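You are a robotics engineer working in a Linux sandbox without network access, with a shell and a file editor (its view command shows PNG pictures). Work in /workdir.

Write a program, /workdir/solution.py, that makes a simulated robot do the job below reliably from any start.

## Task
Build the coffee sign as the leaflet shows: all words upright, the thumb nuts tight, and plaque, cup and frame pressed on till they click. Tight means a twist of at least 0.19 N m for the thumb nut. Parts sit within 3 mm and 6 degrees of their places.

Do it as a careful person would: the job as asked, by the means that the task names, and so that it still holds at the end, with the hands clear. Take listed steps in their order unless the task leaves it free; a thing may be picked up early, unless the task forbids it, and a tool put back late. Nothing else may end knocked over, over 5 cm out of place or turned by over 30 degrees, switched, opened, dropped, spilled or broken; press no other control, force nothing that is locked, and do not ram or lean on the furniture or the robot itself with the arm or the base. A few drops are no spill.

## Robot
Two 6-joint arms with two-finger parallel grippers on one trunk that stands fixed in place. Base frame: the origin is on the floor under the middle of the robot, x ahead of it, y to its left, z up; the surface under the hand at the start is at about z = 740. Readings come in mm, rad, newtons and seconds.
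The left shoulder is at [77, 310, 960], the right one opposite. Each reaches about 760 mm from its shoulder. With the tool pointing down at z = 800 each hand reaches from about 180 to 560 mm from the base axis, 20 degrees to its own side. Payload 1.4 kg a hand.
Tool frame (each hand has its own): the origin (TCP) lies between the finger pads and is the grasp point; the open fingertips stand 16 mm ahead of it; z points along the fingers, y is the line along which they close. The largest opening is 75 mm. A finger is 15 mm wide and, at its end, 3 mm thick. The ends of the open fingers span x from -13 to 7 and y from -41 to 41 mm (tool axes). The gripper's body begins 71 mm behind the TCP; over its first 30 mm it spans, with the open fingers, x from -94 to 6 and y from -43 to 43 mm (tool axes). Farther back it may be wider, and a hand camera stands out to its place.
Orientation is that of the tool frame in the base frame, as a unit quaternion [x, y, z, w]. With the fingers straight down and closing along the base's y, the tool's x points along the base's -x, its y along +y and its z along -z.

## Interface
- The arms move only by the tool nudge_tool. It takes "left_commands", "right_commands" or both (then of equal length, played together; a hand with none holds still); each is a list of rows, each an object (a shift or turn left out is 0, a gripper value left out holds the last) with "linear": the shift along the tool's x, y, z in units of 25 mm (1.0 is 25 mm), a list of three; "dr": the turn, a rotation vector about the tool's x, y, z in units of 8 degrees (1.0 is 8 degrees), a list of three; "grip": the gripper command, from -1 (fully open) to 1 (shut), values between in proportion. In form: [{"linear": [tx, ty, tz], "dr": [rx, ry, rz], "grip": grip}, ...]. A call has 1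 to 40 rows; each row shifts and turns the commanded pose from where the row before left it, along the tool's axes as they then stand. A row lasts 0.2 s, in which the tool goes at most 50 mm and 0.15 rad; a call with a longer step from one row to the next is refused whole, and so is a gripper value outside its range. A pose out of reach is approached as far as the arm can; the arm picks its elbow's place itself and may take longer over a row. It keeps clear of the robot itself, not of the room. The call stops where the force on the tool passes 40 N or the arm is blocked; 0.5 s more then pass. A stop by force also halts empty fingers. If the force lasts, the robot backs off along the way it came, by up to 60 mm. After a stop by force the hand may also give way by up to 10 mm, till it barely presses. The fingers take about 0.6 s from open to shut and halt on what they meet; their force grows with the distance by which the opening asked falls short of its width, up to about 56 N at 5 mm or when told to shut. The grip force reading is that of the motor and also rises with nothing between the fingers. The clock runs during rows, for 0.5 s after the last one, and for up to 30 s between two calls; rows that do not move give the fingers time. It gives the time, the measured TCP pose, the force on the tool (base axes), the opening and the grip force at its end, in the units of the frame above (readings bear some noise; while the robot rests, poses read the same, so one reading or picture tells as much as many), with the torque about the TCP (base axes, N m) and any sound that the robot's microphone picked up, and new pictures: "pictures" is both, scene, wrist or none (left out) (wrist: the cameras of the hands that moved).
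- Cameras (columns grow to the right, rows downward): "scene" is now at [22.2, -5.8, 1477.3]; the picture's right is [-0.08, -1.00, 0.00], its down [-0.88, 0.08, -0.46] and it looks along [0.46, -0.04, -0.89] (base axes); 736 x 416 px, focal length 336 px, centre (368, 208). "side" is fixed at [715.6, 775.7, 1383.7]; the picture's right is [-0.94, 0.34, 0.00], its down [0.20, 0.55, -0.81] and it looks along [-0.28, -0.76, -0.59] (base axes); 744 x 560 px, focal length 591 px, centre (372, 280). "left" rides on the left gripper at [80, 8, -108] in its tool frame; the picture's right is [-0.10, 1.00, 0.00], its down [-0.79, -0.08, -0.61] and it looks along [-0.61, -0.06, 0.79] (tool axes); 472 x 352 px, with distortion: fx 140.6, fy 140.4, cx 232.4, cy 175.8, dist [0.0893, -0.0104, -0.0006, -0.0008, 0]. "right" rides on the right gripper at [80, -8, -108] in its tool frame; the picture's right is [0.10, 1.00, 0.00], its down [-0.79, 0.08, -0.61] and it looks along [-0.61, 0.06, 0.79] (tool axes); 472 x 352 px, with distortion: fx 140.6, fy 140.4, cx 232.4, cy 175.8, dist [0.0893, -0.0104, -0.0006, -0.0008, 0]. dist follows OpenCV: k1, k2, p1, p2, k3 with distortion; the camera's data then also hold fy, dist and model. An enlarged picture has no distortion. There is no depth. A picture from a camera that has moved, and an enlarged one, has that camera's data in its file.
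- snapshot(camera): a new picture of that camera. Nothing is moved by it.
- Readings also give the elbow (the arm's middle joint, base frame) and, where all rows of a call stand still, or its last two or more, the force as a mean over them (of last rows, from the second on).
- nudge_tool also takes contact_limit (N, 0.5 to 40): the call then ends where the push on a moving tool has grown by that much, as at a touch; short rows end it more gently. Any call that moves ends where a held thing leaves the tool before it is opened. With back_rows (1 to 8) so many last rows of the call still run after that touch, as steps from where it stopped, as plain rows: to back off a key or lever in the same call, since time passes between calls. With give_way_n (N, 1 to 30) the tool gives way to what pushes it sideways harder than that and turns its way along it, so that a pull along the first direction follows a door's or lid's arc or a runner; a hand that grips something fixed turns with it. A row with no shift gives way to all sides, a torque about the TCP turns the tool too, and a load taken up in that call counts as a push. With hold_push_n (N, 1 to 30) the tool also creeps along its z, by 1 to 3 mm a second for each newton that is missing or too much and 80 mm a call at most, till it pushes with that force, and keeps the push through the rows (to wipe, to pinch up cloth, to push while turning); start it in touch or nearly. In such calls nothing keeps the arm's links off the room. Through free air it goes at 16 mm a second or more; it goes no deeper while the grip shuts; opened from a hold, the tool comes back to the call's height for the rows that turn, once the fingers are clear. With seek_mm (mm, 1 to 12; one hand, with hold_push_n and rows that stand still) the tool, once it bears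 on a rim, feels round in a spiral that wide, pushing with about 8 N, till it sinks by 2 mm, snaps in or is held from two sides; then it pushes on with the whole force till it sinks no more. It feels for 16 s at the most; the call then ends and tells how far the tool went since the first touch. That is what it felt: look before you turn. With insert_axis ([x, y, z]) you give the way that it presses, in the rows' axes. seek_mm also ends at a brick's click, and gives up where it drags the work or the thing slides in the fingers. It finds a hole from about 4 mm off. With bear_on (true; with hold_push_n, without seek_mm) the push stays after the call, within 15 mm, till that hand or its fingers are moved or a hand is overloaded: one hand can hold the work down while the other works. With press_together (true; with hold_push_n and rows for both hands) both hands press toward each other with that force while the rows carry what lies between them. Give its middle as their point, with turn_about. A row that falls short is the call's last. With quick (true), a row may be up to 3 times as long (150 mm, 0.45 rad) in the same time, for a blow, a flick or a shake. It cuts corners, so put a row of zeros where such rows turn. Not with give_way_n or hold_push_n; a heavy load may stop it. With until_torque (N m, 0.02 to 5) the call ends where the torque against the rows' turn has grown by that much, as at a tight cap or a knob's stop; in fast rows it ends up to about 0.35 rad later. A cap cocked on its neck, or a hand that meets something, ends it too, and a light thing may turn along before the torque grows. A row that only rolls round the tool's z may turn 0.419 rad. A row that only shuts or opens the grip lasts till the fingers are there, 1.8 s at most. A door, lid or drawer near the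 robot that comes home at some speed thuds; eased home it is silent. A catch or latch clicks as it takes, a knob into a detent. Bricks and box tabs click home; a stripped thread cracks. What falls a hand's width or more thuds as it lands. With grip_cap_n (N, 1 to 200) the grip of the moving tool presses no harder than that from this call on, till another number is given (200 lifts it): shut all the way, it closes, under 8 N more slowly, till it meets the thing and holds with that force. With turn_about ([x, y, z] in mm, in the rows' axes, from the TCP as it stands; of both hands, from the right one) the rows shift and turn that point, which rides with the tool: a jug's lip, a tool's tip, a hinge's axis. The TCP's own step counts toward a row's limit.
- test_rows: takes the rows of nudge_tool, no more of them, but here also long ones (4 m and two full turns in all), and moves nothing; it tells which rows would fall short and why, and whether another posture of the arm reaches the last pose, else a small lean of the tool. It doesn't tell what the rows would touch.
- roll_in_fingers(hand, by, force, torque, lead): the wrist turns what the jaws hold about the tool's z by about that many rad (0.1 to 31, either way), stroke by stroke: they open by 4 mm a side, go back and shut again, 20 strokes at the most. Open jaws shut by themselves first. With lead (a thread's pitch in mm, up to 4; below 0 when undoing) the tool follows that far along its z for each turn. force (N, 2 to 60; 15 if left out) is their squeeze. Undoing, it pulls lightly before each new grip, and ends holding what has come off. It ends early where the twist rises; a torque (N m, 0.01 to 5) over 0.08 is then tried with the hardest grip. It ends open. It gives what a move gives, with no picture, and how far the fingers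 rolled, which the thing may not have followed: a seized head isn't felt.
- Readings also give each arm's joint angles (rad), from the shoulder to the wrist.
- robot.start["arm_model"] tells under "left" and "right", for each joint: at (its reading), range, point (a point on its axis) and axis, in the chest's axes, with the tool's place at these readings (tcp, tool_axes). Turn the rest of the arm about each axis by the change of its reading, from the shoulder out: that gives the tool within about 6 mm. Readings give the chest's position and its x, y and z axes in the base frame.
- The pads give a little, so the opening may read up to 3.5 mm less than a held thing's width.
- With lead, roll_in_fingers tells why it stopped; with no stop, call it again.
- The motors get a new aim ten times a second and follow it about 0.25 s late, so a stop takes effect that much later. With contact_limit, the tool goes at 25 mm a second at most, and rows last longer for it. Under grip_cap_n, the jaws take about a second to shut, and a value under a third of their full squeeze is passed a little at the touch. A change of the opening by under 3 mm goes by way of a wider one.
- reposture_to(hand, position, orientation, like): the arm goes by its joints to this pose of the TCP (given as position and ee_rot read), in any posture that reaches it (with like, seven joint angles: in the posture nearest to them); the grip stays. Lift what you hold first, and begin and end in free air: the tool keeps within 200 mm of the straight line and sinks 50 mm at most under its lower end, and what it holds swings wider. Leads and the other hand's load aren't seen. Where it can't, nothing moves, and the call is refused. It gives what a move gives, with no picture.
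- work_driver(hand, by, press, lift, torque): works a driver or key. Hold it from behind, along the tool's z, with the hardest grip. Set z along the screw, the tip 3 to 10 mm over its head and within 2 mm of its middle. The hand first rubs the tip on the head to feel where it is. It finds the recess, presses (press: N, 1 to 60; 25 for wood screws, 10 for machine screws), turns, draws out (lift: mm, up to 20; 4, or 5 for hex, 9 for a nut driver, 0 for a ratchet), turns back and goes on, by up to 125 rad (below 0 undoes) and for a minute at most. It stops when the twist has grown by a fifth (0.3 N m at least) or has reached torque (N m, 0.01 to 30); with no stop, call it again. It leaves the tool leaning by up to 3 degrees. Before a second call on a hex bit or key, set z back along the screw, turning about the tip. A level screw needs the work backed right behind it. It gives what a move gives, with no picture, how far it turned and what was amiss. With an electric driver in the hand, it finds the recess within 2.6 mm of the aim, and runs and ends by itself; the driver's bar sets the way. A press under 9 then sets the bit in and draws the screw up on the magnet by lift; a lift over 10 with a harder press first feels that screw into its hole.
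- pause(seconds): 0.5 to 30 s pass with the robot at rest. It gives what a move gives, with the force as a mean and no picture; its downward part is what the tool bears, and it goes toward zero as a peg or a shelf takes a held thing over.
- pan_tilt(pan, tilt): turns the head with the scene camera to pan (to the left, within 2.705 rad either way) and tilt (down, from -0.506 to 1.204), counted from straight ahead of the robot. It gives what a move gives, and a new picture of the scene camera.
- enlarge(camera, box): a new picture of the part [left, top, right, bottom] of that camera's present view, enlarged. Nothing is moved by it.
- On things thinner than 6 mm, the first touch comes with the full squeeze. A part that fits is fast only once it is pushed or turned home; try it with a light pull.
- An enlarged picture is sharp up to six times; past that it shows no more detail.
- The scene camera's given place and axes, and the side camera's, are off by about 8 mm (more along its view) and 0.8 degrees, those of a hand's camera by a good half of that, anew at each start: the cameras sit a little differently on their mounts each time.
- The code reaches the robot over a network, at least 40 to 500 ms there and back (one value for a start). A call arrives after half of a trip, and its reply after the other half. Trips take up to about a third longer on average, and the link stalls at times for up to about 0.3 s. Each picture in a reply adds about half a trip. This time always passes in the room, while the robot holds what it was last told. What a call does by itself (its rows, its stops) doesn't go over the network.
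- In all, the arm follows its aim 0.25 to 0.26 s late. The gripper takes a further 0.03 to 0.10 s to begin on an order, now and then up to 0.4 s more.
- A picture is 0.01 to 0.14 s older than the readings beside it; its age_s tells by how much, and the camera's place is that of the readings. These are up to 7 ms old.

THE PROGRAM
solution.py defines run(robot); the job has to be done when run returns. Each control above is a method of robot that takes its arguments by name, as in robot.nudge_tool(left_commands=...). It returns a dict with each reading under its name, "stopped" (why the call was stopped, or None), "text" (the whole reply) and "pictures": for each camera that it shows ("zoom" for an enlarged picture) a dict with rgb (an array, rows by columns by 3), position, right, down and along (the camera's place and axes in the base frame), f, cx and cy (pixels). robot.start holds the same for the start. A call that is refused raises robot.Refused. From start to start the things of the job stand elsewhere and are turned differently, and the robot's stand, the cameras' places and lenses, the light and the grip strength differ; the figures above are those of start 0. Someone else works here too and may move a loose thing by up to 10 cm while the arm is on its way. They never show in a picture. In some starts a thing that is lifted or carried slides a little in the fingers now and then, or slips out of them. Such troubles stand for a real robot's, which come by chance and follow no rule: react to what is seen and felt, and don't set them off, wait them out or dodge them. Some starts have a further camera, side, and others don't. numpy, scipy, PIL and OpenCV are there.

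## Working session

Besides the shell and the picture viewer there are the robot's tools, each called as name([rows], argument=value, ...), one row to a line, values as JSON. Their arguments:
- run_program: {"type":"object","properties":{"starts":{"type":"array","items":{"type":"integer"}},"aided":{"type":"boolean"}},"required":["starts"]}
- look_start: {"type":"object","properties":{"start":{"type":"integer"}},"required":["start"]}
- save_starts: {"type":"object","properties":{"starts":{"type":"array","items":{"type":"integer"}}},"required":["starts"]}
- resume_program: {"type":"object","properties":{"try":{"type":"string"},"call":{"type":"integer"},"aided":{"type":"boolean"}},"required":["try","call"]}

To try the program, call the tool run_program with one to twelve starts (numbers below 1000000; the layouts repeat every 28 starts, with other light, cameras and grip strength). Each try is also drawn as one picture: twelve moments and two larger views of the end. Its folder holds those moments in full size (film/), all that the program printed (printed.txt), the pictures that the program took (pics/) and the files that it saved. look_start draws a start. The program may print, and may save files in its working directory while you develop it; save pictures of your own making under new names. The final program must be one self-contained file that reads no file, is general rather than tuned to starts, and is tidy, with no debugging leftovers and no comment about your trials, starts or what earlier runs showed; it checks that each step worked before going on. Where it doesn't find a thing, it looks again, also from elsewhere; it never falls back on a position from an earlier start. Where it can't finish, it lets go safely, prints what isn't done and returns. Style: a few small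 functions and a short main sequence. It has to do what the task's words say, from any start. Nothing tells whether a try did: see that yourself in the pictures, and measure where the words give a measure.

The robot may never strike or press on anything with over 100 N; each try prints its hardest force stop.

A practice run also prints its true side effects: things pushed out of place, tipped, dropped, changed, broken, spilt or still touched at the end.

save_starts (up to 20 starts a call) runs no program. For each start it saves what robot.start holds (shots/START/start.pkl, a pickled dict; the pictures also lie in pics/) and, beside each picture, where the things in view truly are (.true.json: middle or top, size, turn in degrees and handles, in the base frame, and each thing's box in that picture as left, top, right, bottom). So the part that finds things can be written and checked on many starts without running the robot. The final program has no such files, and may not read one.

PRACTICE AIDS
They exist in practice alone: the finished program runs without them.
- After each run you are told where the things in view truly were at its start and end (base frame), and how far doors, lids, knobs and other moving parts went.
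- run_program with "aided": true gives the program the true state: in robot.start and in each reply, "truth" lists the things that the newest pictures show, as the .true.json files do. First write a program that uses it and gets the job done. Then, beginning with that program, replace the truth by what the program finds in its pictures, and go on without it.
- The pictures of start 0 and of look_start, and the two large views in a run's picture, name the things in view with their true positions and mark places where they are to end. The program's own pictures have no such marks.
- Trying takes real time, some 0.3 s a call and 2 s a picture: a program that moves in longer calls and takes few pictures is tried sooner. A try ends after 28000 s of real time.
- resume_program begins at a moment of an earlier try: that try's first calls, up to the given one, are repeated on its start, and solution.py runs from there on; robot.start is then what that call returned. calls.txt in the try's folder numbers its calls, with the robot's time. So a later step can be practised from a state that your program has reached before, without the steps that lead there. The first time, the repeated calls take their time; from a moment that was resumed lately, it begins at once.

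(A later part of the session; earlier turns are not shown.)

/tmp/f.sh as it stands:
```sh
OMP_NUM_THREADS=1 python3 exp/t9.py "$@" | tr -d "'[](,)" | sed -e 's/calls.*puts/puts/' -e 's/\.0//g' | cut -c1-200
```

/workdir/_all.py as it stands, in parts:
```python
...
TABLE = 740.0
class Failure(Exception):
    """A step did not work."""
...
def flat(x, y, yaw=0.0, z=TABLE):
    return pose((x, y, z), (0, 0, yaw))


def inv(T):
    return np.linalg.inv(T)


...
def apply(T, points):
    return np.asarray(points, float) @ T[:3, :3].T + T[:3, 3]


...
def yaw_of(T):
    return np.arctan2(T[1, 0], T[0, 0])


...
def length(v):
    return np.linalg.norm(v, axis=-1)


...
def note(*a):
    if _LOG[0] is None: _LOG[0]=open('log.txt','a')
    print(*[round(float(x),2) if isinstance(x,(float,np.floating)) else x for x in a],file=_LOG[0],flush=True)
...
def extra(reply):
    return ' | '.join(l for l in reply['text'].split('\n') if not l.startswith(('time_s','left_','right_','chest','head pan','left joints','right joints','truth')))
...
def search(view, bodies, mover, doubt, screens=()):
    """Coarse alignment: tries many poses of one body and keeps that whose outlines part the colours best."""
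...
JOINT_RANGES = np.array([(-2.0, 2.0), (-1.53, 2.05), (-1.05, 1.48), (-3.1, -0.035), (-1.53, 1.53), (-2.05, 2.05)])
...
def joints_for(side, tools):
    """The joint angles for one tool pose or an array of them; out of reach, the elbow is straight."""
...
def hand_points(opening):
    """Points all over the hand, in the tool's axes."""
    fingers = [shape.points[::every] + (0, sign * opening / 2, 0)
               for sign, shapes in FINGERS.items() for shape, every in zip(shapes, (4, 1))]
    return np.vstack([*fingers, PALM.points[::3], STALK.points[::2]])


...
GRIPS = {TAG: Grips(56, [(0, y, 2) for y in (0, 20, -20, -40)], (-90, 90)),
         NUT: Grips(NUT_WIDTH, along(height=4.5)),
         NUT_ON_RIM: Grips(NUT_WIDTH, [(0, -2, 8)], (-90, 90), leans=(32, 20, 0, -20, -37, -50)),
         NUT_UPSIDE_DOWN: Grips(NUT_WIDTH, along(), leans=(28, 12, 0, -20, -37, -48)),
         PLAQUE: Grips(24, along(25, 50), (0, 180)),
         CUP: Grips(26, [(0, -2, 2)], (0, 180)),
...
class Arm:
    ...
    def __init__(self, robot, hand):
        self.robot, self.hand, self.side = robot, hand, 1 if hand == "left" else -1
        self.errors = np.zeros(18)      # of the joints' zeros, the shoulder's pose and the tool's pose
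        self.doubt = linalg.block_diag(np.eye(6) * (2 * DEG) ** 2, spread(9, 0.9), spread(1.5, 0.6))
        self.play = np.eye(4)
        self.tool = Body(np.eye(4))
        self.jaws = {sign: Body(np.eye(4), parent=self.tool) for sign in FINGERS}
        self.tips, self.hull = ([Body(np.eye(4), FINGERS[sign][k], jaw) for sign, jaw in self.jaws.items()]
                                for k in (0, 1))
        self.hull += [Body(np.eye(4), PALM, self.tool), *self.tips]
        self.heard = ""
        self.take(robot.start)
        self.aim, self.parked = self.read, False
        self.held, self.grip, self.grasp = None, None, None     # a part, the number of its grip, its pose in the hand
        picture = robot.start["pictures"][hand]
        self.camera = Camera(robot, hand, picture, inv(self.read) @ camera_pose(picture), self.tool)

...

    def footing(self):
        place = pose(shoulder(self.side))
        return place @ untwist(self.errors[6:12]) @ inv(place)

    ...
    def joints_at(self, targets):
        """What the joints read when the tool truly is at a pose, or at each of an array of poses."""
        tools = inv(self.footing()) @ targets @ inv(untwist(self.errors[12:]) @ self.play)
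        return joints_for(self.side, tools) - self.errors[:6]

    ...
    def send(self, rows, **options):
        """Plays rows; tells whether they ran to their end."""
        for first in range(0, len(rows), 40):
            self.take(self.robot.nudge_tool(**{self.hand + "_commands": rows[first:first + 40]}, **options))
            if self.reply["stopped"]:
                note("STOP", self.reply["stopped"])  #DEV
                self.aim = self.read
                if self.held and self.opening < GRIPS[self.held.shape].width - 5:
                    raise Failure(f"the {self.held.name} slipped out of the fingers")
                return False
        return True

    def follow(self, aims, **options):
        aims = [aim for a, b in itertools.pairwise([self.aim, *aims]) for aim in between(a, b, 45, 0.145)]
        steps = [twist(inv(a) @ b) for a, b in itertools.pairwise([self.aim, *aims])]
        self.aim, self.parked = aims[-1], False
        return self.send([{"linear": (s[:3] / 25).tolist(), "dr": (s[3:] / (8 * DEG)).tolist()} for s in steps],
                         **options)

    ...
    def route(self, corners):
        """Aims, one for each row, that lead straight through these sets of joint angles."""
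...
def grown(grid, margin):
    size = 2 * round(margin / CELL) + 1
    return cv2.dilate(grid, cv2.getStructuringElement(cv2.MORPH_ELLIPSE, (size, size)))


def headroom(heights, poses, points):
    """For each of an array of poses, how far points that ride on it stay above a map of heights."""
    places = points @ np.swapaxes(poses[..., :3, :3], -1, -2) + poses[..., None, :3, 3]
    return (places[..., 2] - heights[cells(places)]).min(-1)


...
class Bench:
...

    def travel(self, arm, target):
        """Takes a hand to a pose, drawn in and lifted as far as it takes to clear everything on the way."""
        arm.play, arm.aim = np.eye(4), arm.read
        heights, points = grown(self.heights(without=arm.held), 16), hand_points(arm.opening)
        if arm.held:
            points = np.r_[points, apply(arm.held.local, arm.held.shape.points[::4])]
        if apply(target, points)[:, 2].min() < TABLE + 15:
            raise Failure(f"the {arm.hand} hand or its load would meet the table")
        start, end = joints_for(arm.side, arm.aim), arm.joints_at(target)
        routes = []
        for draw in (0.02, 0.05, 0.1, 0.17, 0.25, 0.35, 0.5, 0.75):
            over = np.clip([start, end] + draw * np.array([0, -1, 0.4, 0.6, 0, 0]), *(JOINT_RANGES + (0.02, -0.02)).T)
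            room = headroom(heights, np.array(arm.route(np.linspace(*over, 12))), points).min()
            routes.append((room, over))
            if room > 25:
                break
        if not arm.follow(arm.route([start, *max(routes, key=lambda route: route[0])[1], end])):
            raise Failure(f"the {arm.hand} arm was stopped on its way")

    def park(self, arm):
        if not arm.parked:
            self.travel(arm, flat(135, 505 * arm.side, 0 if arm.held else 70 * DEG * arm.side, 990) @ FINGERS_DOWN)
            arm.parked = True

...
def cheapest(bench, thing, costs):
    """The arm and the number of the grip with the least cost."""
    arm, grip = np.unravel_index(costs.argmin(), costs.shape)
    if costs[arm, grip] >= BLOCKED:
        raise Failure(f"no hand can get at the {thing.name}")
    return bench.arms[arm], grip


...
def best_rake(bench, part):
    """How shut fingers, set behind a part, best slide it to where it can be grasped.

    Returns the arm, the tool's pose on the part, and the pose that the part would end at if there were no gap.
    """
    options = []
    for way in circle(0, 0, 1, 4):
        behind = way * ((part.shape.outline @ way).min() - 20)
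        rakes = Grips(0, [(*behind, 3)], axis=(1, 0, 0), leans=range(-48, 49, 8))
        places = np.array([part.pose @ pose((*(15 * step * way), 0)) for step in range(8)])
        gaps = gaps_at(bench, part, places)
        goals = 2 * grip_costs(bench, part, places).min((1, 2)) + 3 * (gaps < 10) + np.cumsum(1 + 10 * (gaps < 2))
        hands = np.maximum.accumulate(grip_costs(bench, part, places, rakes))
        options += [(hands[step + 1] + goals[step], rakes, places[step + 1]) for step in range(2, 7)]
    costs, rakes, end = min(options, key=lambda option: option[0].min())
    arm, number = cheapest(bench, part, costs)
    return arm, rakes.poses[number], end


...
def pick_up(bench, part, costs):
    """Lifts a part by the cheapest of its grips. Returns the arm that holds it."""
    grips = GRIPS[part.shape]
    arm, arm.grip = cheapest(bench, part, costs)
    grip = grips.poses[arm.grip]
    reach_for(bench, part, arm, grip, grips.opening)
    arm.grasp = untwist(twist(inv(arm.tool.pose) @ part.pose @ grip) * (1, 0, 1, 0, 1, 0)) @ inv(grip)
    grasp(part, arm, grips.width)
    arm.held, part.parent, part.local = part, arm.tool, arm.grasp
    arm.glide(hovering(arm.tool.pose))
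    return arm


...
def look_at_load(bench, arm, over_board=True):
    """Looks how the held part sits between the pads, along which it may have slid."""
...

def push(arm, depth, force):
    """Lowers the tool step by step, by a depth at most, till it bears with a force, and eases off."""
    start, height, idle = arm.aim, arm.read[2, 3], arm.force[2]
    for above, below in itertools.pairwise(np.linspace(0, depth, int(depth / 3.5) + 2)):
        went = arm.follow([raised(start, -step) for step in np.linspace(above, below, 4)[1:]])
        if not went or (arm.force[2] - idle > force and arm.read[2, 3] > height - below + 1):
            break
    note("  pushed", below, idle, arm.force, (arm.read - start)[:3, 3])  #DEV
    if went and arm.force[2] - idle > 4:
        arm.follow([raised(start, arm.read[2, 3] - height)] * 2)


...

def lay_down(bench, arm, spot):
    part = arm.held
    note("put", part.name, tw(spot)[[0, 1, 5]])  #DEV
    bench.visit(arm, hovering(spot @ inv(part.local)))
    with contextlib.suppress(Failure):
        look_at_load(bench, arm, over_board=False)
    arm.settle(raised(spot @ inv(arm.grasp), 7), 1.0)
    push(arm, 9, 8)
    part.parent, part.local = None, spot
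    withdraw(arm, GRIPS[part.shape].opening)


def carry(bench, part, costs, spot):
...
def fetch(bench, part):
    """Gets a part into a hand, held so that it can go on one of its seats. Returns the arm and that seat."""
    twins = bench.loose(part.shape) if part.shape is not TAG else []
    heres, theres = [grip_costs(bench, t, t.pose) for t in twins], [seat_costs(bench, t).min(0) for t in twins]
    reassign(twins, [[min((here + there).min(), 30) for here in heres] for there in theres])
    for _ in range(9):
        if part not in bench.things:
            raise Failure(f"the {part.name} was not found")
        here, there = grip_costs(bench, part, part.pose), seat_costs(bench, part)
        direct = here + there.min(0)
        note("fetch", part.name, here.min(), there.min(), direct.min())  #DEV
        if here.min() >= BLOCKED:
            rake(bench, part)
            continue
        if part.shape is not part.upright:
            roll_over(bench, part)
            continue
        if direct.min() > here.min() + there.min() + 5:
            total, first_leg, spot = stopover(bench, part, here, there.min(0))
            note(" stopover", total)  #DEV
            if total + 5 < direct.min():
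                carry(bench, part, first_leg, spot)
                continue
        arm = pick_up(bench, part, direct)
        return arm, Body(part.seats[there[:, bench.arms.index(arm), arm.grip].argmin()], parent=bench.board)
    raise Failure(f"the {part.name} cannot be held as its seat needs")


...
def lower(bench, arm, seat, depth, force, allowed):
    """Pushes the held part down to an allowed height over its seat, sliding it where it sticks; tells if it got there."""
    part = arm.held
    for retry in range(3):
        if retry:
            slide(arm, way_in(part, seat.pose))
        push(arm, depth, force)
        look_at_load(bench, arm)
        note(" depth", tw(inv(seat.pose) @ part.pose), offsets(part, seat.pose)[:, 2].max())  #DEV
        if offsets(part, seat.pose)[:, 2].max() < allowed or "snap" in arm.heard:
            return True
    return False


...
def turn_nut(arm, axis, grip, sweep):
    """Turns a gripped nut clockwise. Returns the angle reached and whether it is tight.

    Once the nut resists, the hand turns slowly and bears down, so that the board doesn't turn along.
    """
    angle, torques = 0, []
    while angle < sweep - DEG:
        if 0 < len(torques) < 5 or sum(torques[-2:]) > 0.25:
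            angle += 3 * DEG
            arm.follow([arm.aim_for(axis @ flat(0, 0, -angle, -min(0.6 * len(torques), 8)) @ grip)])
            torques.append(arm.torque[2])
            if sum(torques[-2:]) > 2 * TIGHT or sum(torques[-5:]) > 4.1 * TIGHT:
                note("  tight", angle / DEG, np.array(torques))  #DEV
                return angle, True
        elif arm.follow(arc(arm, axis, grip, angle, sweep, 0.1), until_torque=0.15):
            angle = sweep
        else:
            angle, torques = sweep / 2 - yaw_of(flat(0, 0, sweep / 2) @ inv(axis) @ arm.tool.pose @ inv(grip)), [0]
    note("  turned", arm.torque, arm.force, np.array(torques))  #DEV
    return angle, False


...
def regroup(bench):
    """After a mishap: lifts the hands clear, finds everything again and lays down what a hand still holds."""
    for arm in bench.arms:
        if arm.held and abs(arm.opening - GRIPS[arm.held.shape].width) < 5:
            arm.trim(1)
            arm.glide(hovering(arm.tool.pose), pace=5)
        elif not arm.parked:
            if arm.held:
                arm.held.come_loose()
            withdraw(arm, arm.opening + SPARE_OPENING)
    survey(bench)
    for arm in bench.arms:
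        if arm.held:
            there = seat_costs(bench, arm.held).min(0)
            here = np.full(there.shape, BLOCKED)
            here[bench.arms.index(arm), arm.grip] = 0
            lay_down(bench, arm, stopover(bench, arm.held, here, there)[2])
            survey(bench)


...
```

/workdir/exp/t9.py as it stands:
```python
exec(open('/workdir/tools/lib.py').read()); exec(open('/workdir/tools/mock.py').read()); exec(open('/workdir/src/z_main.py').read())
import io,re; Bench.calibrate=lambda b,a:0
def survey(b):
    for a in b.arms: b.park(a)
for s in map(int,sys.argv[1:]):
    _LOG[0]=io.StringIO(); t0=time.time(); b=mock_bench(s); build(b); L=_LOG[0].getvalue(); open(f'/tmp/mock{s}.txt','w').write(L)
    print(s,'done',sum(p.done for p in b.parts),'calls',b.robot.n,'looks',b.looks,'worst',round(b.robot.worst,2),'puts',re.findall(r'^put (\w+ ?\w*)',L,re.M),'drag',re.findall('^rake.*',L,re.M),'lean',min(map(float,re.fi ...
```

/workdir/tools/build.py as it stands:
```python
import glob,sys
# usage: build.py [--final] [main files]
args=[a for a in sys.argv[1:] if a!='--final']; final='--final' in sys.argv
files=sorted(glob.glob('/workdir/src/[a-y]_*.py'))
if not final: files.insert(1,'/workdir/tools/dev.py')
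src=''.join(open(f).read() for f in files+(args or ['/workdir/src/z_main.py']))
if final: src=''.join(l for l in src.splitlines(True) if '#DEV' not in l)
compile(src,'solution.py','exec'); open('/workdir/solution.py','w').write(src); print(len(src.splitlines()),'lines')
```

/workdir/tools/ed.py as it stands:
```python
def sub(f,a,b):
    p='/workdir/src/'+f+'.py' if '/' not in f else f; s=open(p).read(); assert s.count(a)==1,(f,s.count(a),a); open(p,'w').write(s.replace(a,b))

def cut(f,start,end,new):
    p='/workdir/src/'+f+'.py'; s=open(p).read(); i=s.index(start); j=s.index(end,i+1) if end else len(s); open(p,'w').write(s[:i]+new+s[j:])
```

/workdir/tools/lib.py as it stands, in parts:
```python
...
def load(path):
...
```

```bash
cd /workdir && python3 - <<'E'
exec(open('tools/ed.py').read())
sub('g_arm','''            if self.reply["stopped"]:
                note("STOP", self.reply["stopped"])  #DEV
''','''            if self.reply["stopped"] or "out of reach" in self.reply["text"]:
                note("STOP", self.reply["stopped"] or "SHORT" + extra(self.reply)[57:])  #DEV
''')
sub('g_arm','''        self.held, self.grip, self.grasp = None, None, None     # a part, the number of its grip, its pose in the hand
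''','''        self.held, self.grasp = None, None      # a part, and its pose in the hand
''')
sub('g_arm','''    def footing(self):''','''    def grip_number(self):
        """Which of the held part's grips is nearest to how it sits in the hand."""
        return length(length((GRIPS[self.held.shape].poses - inv(self.grasp)) * (60, 60, 60, 1))).argmin()

    def footing(self):''')
sub('p_act','''    arm, arm.grip = cheapest(bench, part, costs)
    grip = grips.poses[arm.grip]
''','''    arm, number = cheapest(bench, part, costs)
    grip = grips.poses[number]
''')
sub('p_act','arm.grip].argmin()','arm.grip_number()].argmin()')
sub('r_build','arm.grip] = 0','arm.grip_number()] = 0')
sub('r_build','''            angle, torques = sweep / 2 - yaw_of(flat(0, 0, sweep / 2) @ inv(axis) @ arm.tool.pose @ inv(grip)), [0]
''','''            reached = sweep / 2 - yaw_of(flat(0, 0, sweep / 2) @ inv(axis) @ arm.tool.pose @ inv(grip))
            angle, torques = max(reached, angle), [0]
''')
cut('k_bench','    def travel(','    def park(','''    def way(self, arm, target):
        """Joint angles that lead to a pose, with the hand drawn in and lifted as far as it takes to clear everything."""
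        heights, points = grown(self.heights(without=arm.held), 16), hand_points(arm.opening)
        if arm.held:
            points = np.r_[points, apply(arm.held.local, arm.held.shape.points[::4])]
        if apply(target, points)[:, 2].min() < TABLE + 15:
            raise Failure(f"the {arm.hand} hand or its load would meet the table")
        start, end = joints_for(arm.side, arm.aim), arm.joints_at(target)
        ways = []
        for draw in (0.02, 0.05, 0.1, 0.17, 0.25, 0.35, 0.5, 0.75):
            over = np.clip([start, end] + draw * np.array([0, -1, 0.4, 0.6, 0, 0]), *(JOINT_RANGES + (0.02, -0.02)).T)
            room = headroom(heights, np.array(arm.route(np.linspace(*over, 12))), points).min()
            ways.append((room, [start, *over, end]))
            if room > 25:
                break
        return max(ways, key=lambda way: way[0])[1]

    def travel(self, arm, target):
        """Takes a hand to a pose, setting out anew where a joint's end has cut the way short."""
        for _ in range(4):
            arm.play, arm.aim = np.eye(4), arm.read
            if arm.follow(arm.route(self.way(arm, target))):
                break
            if arm.reply["stopped"]:
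                raise Failure(f"the {arm.hand} arm was stopped on its way")

''')
E
cat > /tmp/q.py <<'E'
import glob,re,pickle,numpy as np
for d in sorted(glob.glob('/workdir/runs/03[15]_*')):
    prev=''; out={}
    for l in open(d+'/log.txt'):
        if l.startswith(' look'):
            n=int(re.search(r'#(\d+)',l)[1])
            for name,s in re.findall(r' ([A-Za-z]+(?: [a-z]+)?):(\d\.\d+)',l.split(']')[1]):
                if float(s)<0.25:
                    p=pickle.load(open(f'{d}/dbg/{n:03d}.pkl','rb')); v=p['views'][0]; tool=v[4]@np.linalg.inv(v[5]); t=[t for t in p['things'] if t[0]==name][0]
                    if t[3] is None: out.setdefault(name,[]).append(f"{n}:{s}@{np.linalg.norm((t[2]-tool)[:2,3]):.0f}"+('P' if prev.startswith('put') else ''))
        if not l.startswith('  poor'): prev=l
    print(d[-3:],{k:' '.join(v[:9]) for k,v in out.items()})
E
python3 /tmp/q.py
```

```text
108 {'plaque': '112:0.07@216 113:0.09@215 114:0.01@214'}
115 {}
116 {'cup': '113:0.16@6'}
118 {'EE nut': '22:0.19@223 23:0.10@223 24:0.00@223'}
121 {}
123 {}
125 {}
126 {'EE tag': '30:0.04@233', 'lower rail': '135:0.21@211'}
127 {}
128 {'left rail': '144:0.05@3'}
129 {'FF nut': '36:0.10@198', 'lower rail': '79:0.05@191 80:0.00@192 81:0.03@191 82:0.03@190 83:0.03@189 84:0.04@189 85:0.04@188 135:0.23@195 136:0.15@193'}
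131 {'cup': '26:0.09@205'}
140 {'EE nut': '74:0.01@54P', 'plaque': '76:0.23@108P', 'FF nut': '76:0.23@134P 78:0.03@183 79:0.05@166 96:0.12@13', 'lower rail': '132:0.24@151 133:0.21@152 134:0.22@152 135:0.17@152'}
141 {'CO tag': '14:0.12@23', 'right rail': '178:0.18@201 179:0.19@202 180:0.19@201 181:0.08@202'}
142 {}
143 {'lower rail': '135:0.01@234 136:0.01@234'}
144 {'upper rail': '83:0.08@214 84:0.05@216 85:0.15@218 86:0.12@217 89:0.14@217 90:0.16@217 96:0.14@217 100:0.17@218 115:0.08@214', 'lower rail': '119:0.18@171'}
145 {'left rail': '154:0.01@227'}
146 {}
147 {'right rail': '141:0.21@240 142:0.18@241 143:0.21@240 144:0.24@240 146:0.01@240'}
148 {}
149 {'upper rail': '138:0.15@230 139:0.01@233 140:0.00@232 141:0.00@232'}
150 {'FF nut': '20:0.05@64P 21:0.05@64', 'EE nut': '26:0.17@45 27:0.23@46 28:0.09@131 29:0.05@130 30:0.07@132 31:0.07@130 32:0.07@131 33:0.06@130 34:0.11@129', 'EE tag': '33:0.06@243'}
151 {'cup': '119:0.02@2'}
```

```bash
cd /workdir && for d in runs/03[15]_* runs/02[78]_*; do awk '/^put/{f=1} f&&/pushed/{gsub(/[\[\]]/," "); printf "%.1f/%.0f ", $NF, $3; f=0}' $d/log.txt; done; echo; for d in runs/035_*; do awk '/^  down/{gsub(/[\[\]]/," "); if ($4>1.5||$4<-2||$2*$2+$3*$3>6) printf "%s,%s,%s ", $2,$3,$4}' $d/log.txt; done; echo; grep -c "  off" runs/035_*/log.txt | tr '\n' ' '; grep -c "  down" runs/035_*/log.txt | tr '\n' ' '
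```

```text
-8.1/1 -6.8/1 -8.0/0 -7.7/0 -8.3/2 -6.9/0 -9.0/1 -7.1/0 -6.2/1 -7.1/1 -7.0/1 -7.2/1 -6.9/2 -7.2/1 -6.9/1 -7.4/0 -7.0/1 -7.5/1 -6.8/2 -7.5/1 -6.4/1 -6.7/1 -7.5/2 -8.3/1 -8.3/1 -6.5/0 -7.5/2 -8.1/1 -7.2/2 -8.1/0 -7.5/-0 -8.1/1 -8.1/2 -6.6/-0 -6.6/1 -6.1/1 -8.2/0 -7.6/1 -7.7/2 -8.5/1 -6.8/-0 -6.8/0 -8.0/2 -7.4/1 -8.1/0 -7.8/2 -7.9/-0 -6.6/0 -7.7/1 -8.7/0 -7.6/0 -7.8/1 -7.4/1 -8.5/1 -7.8/1 -8.3/1 -2.5/-0 -8.4/1 -7.3/2 -7.1/1 -6.8/1 -7.5/1 -7.4/2 -7.2/0 -6.2/0 -6.7/1 -6.6/2 -4.2/1 -9.1/1 -6.8/1 -7.9/2 -7.8/1 -7.9/0 -8.6/2 -7.5/1 -8.3/1 -6.8/1 -7.0/0 -8.1/1 -6.0/2 -8.6/1 -7.3/-0 -7.7/2 -8.7/1 -7.7/1 -6.2/2 -7.9/1 -7.0/1 -8.8/1 -7.5/2 -8.4/0 -7.2/2 -6.1/0 -7.4/1 -7.4/1 -7.6/0 -2.1/20 -7.7/0 -7.5/1 -6.2/2 -8.9/2 -8.2/0 -8.2/1 -1.0/-2 -3.2/-6 -6.8/1 -7.3/1 -7.8/0 -7.3/1 -7.6/1 -7.3/0 -8.4/2 -8.1/1 -7.3/2 -7.6/0 -7.9/1 -7.3/2 -6.9/1 -7.7/1 -7.6/2 -7.4/0 -6.5/-0 -4.6/2 -5.3/0 -6.1/1 -5.8/1 -7.4/1 -7.3/0 -7.6/1 -7.1/1 -8.8/0 -7.8/1 -7.3/2 -8.0/2 -7.5/1 -8.2/1 -5.9/2 -7.6/1 -7.8/1 -7.3/1 -8.3/1 -5.5/0 -7.1/1 -8.3/2 -8.2/1 -7.1/2 -6.8/0 -6.9/1 -7.5/1 -6.3/1 -7.6/2 -7.7/0 -6.4/2 -7.0/2 -7.4/0 -7.9/0 -8.3/0 -7.9/1 -1.4/7 -7.0/1 -7.3/1 -8.6/0 -7.3/0 -7.6/1 -7.4/1 -7.3/1 -7.3/1 -7.3/1 -8.8/1 -8.7/0 -7.4/1 -7.0/1 -7.5/0 -7.7/1 -8.2/1 -7.5/1 -8.9/1 -4.5/1 -6.7/1 -7.0/0 -8.0/1 -6.5/0 -7.0/1 -8.7/0 -7.9/1 -6.8/1 -6.8/1 -5.5/1 -8.4/1 -7.0/1 -7.3/2 -6.4/0 -5.0/0 -7.9/0 -7.2/0 -7.9/1 
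1.24,0.48,2.68 -0.67,0.91,1.72 -1.21,-0.69,1.52 -0.05,1.03,1.57 -0.24,0.62,1.54 1.04,-0.17,2.3 0.83,-0.64,3.51 -0.24,0.8,1.55 0.43,-0.46,-2.12 2.59,0.95,3.02 0.21,1.46,1.66 3.17,3.46,1.66 0.4,-0.24,1.54 0.09,-1.27,1.79 0.52,-0.43,1.64 0.33,-1.31,1.57 1.16,0.09,1.63 1.94,2.78,-0.84 -0.13,-3.14,-1.4 0.2,-0.29,2.12 -0.1,-0.09,1.63 -0.01,-0.64,1.79 1.23,-0.25,2.02 1.34,1.9,1.81 0.33,-0.26,1.78 0.9,-1.88,-2.05 1.07,3.07,-0.51 -0.25,-0.05,1.57 
runs/035_start140/log.txt:62 runs/035_start141/log.txt:57 runs/035_start142/log.txt:57 runs/035_start143/log.txt:62 runs/035_start144/log.txt:64 runs/035_start145/log.txt:54 runs/035_start146/log.txt:65 runs/035_start147/log.txt:55 runs/035_start148/log.txt:52 runs/035_start149/log.txt:56 runs/035_start150/log.txt:21 runs/035_start151/log.txt:55 runs/035_start140/log.txt:29 runs/035_start141/log.txt:27 runs/035_start142/log.txt:26 runs/035_start143/log.txt:30 runs/035_start144/log.txt:31 runs/035_start145/log.txt:27 runs/035_start146/log.txt:32 runs/035_start147/log.txt:27 runs/035_start148/log.txt:26 runs/035_start149/log.txt:28 runs/035_start150/log.txt:10 runs/035_start151/log.txt:27 
```

```bash
cd /workdir && python3 - <<'E'
exec(open('tools/ed.py').read())
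sub('p_act','''def lay_down(bench, arm, spot):
    part = arm.held
''','''def lay_down(bench, arm, spot, surveyed=False):
    """Lays the held part on the table; not if it meets something that has got there since the last survey."""
    part = arm.held
''')
sub('p_act','''    push(arm, 9, 8)
''','''    push(arm, 9, 8)
    note("  laid", (arm.tool.pose @ arm.grasp - spot)[2, 3])  #DEV
    if (arm.tool.pose - spot @ inv(arm.grasp))[2, 3] > 4.5 and not surveyed:
        raise Failure(f"something lies under the {part.name}")
''')
sub('r_build','here, there)[2])','here, there)[2], surveyed=True)')
sub('r_build','''        push(arm, depth, force)
        look_at_load(bench, arm)
''','''        push(arm, depth, force)
        if "snap" in arm.heard:
            return True
        look_at_load(bench, arm)
''')
sub('r_build',''' < allowed or "snap" in arm.heard:''',''' < allowed:''')
E
grep -n "\.grip\b" src/*.py tools/mock.py exp/t9.py | cut -c1-140; python3 tools/build.py; timeout 500 sh /tmp/f.sh 24 3 13
```

```text
1695 lines
24 done 12 puts cup  plaque  CO tag EE tag left rail drag  lean -44 l 180 -10 r 120 -20 r 180 -20 23
3 done 12 puts CO nut cup  plaque  EE nut drag  lean -44 l 120 -29 r 210 -10 r 180 0 21
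13 done 12 puts EE nut cup  CO tag EE nut plaque  drag  lean -37 l 120 -29 r 180 -10 r 180 0 19
```

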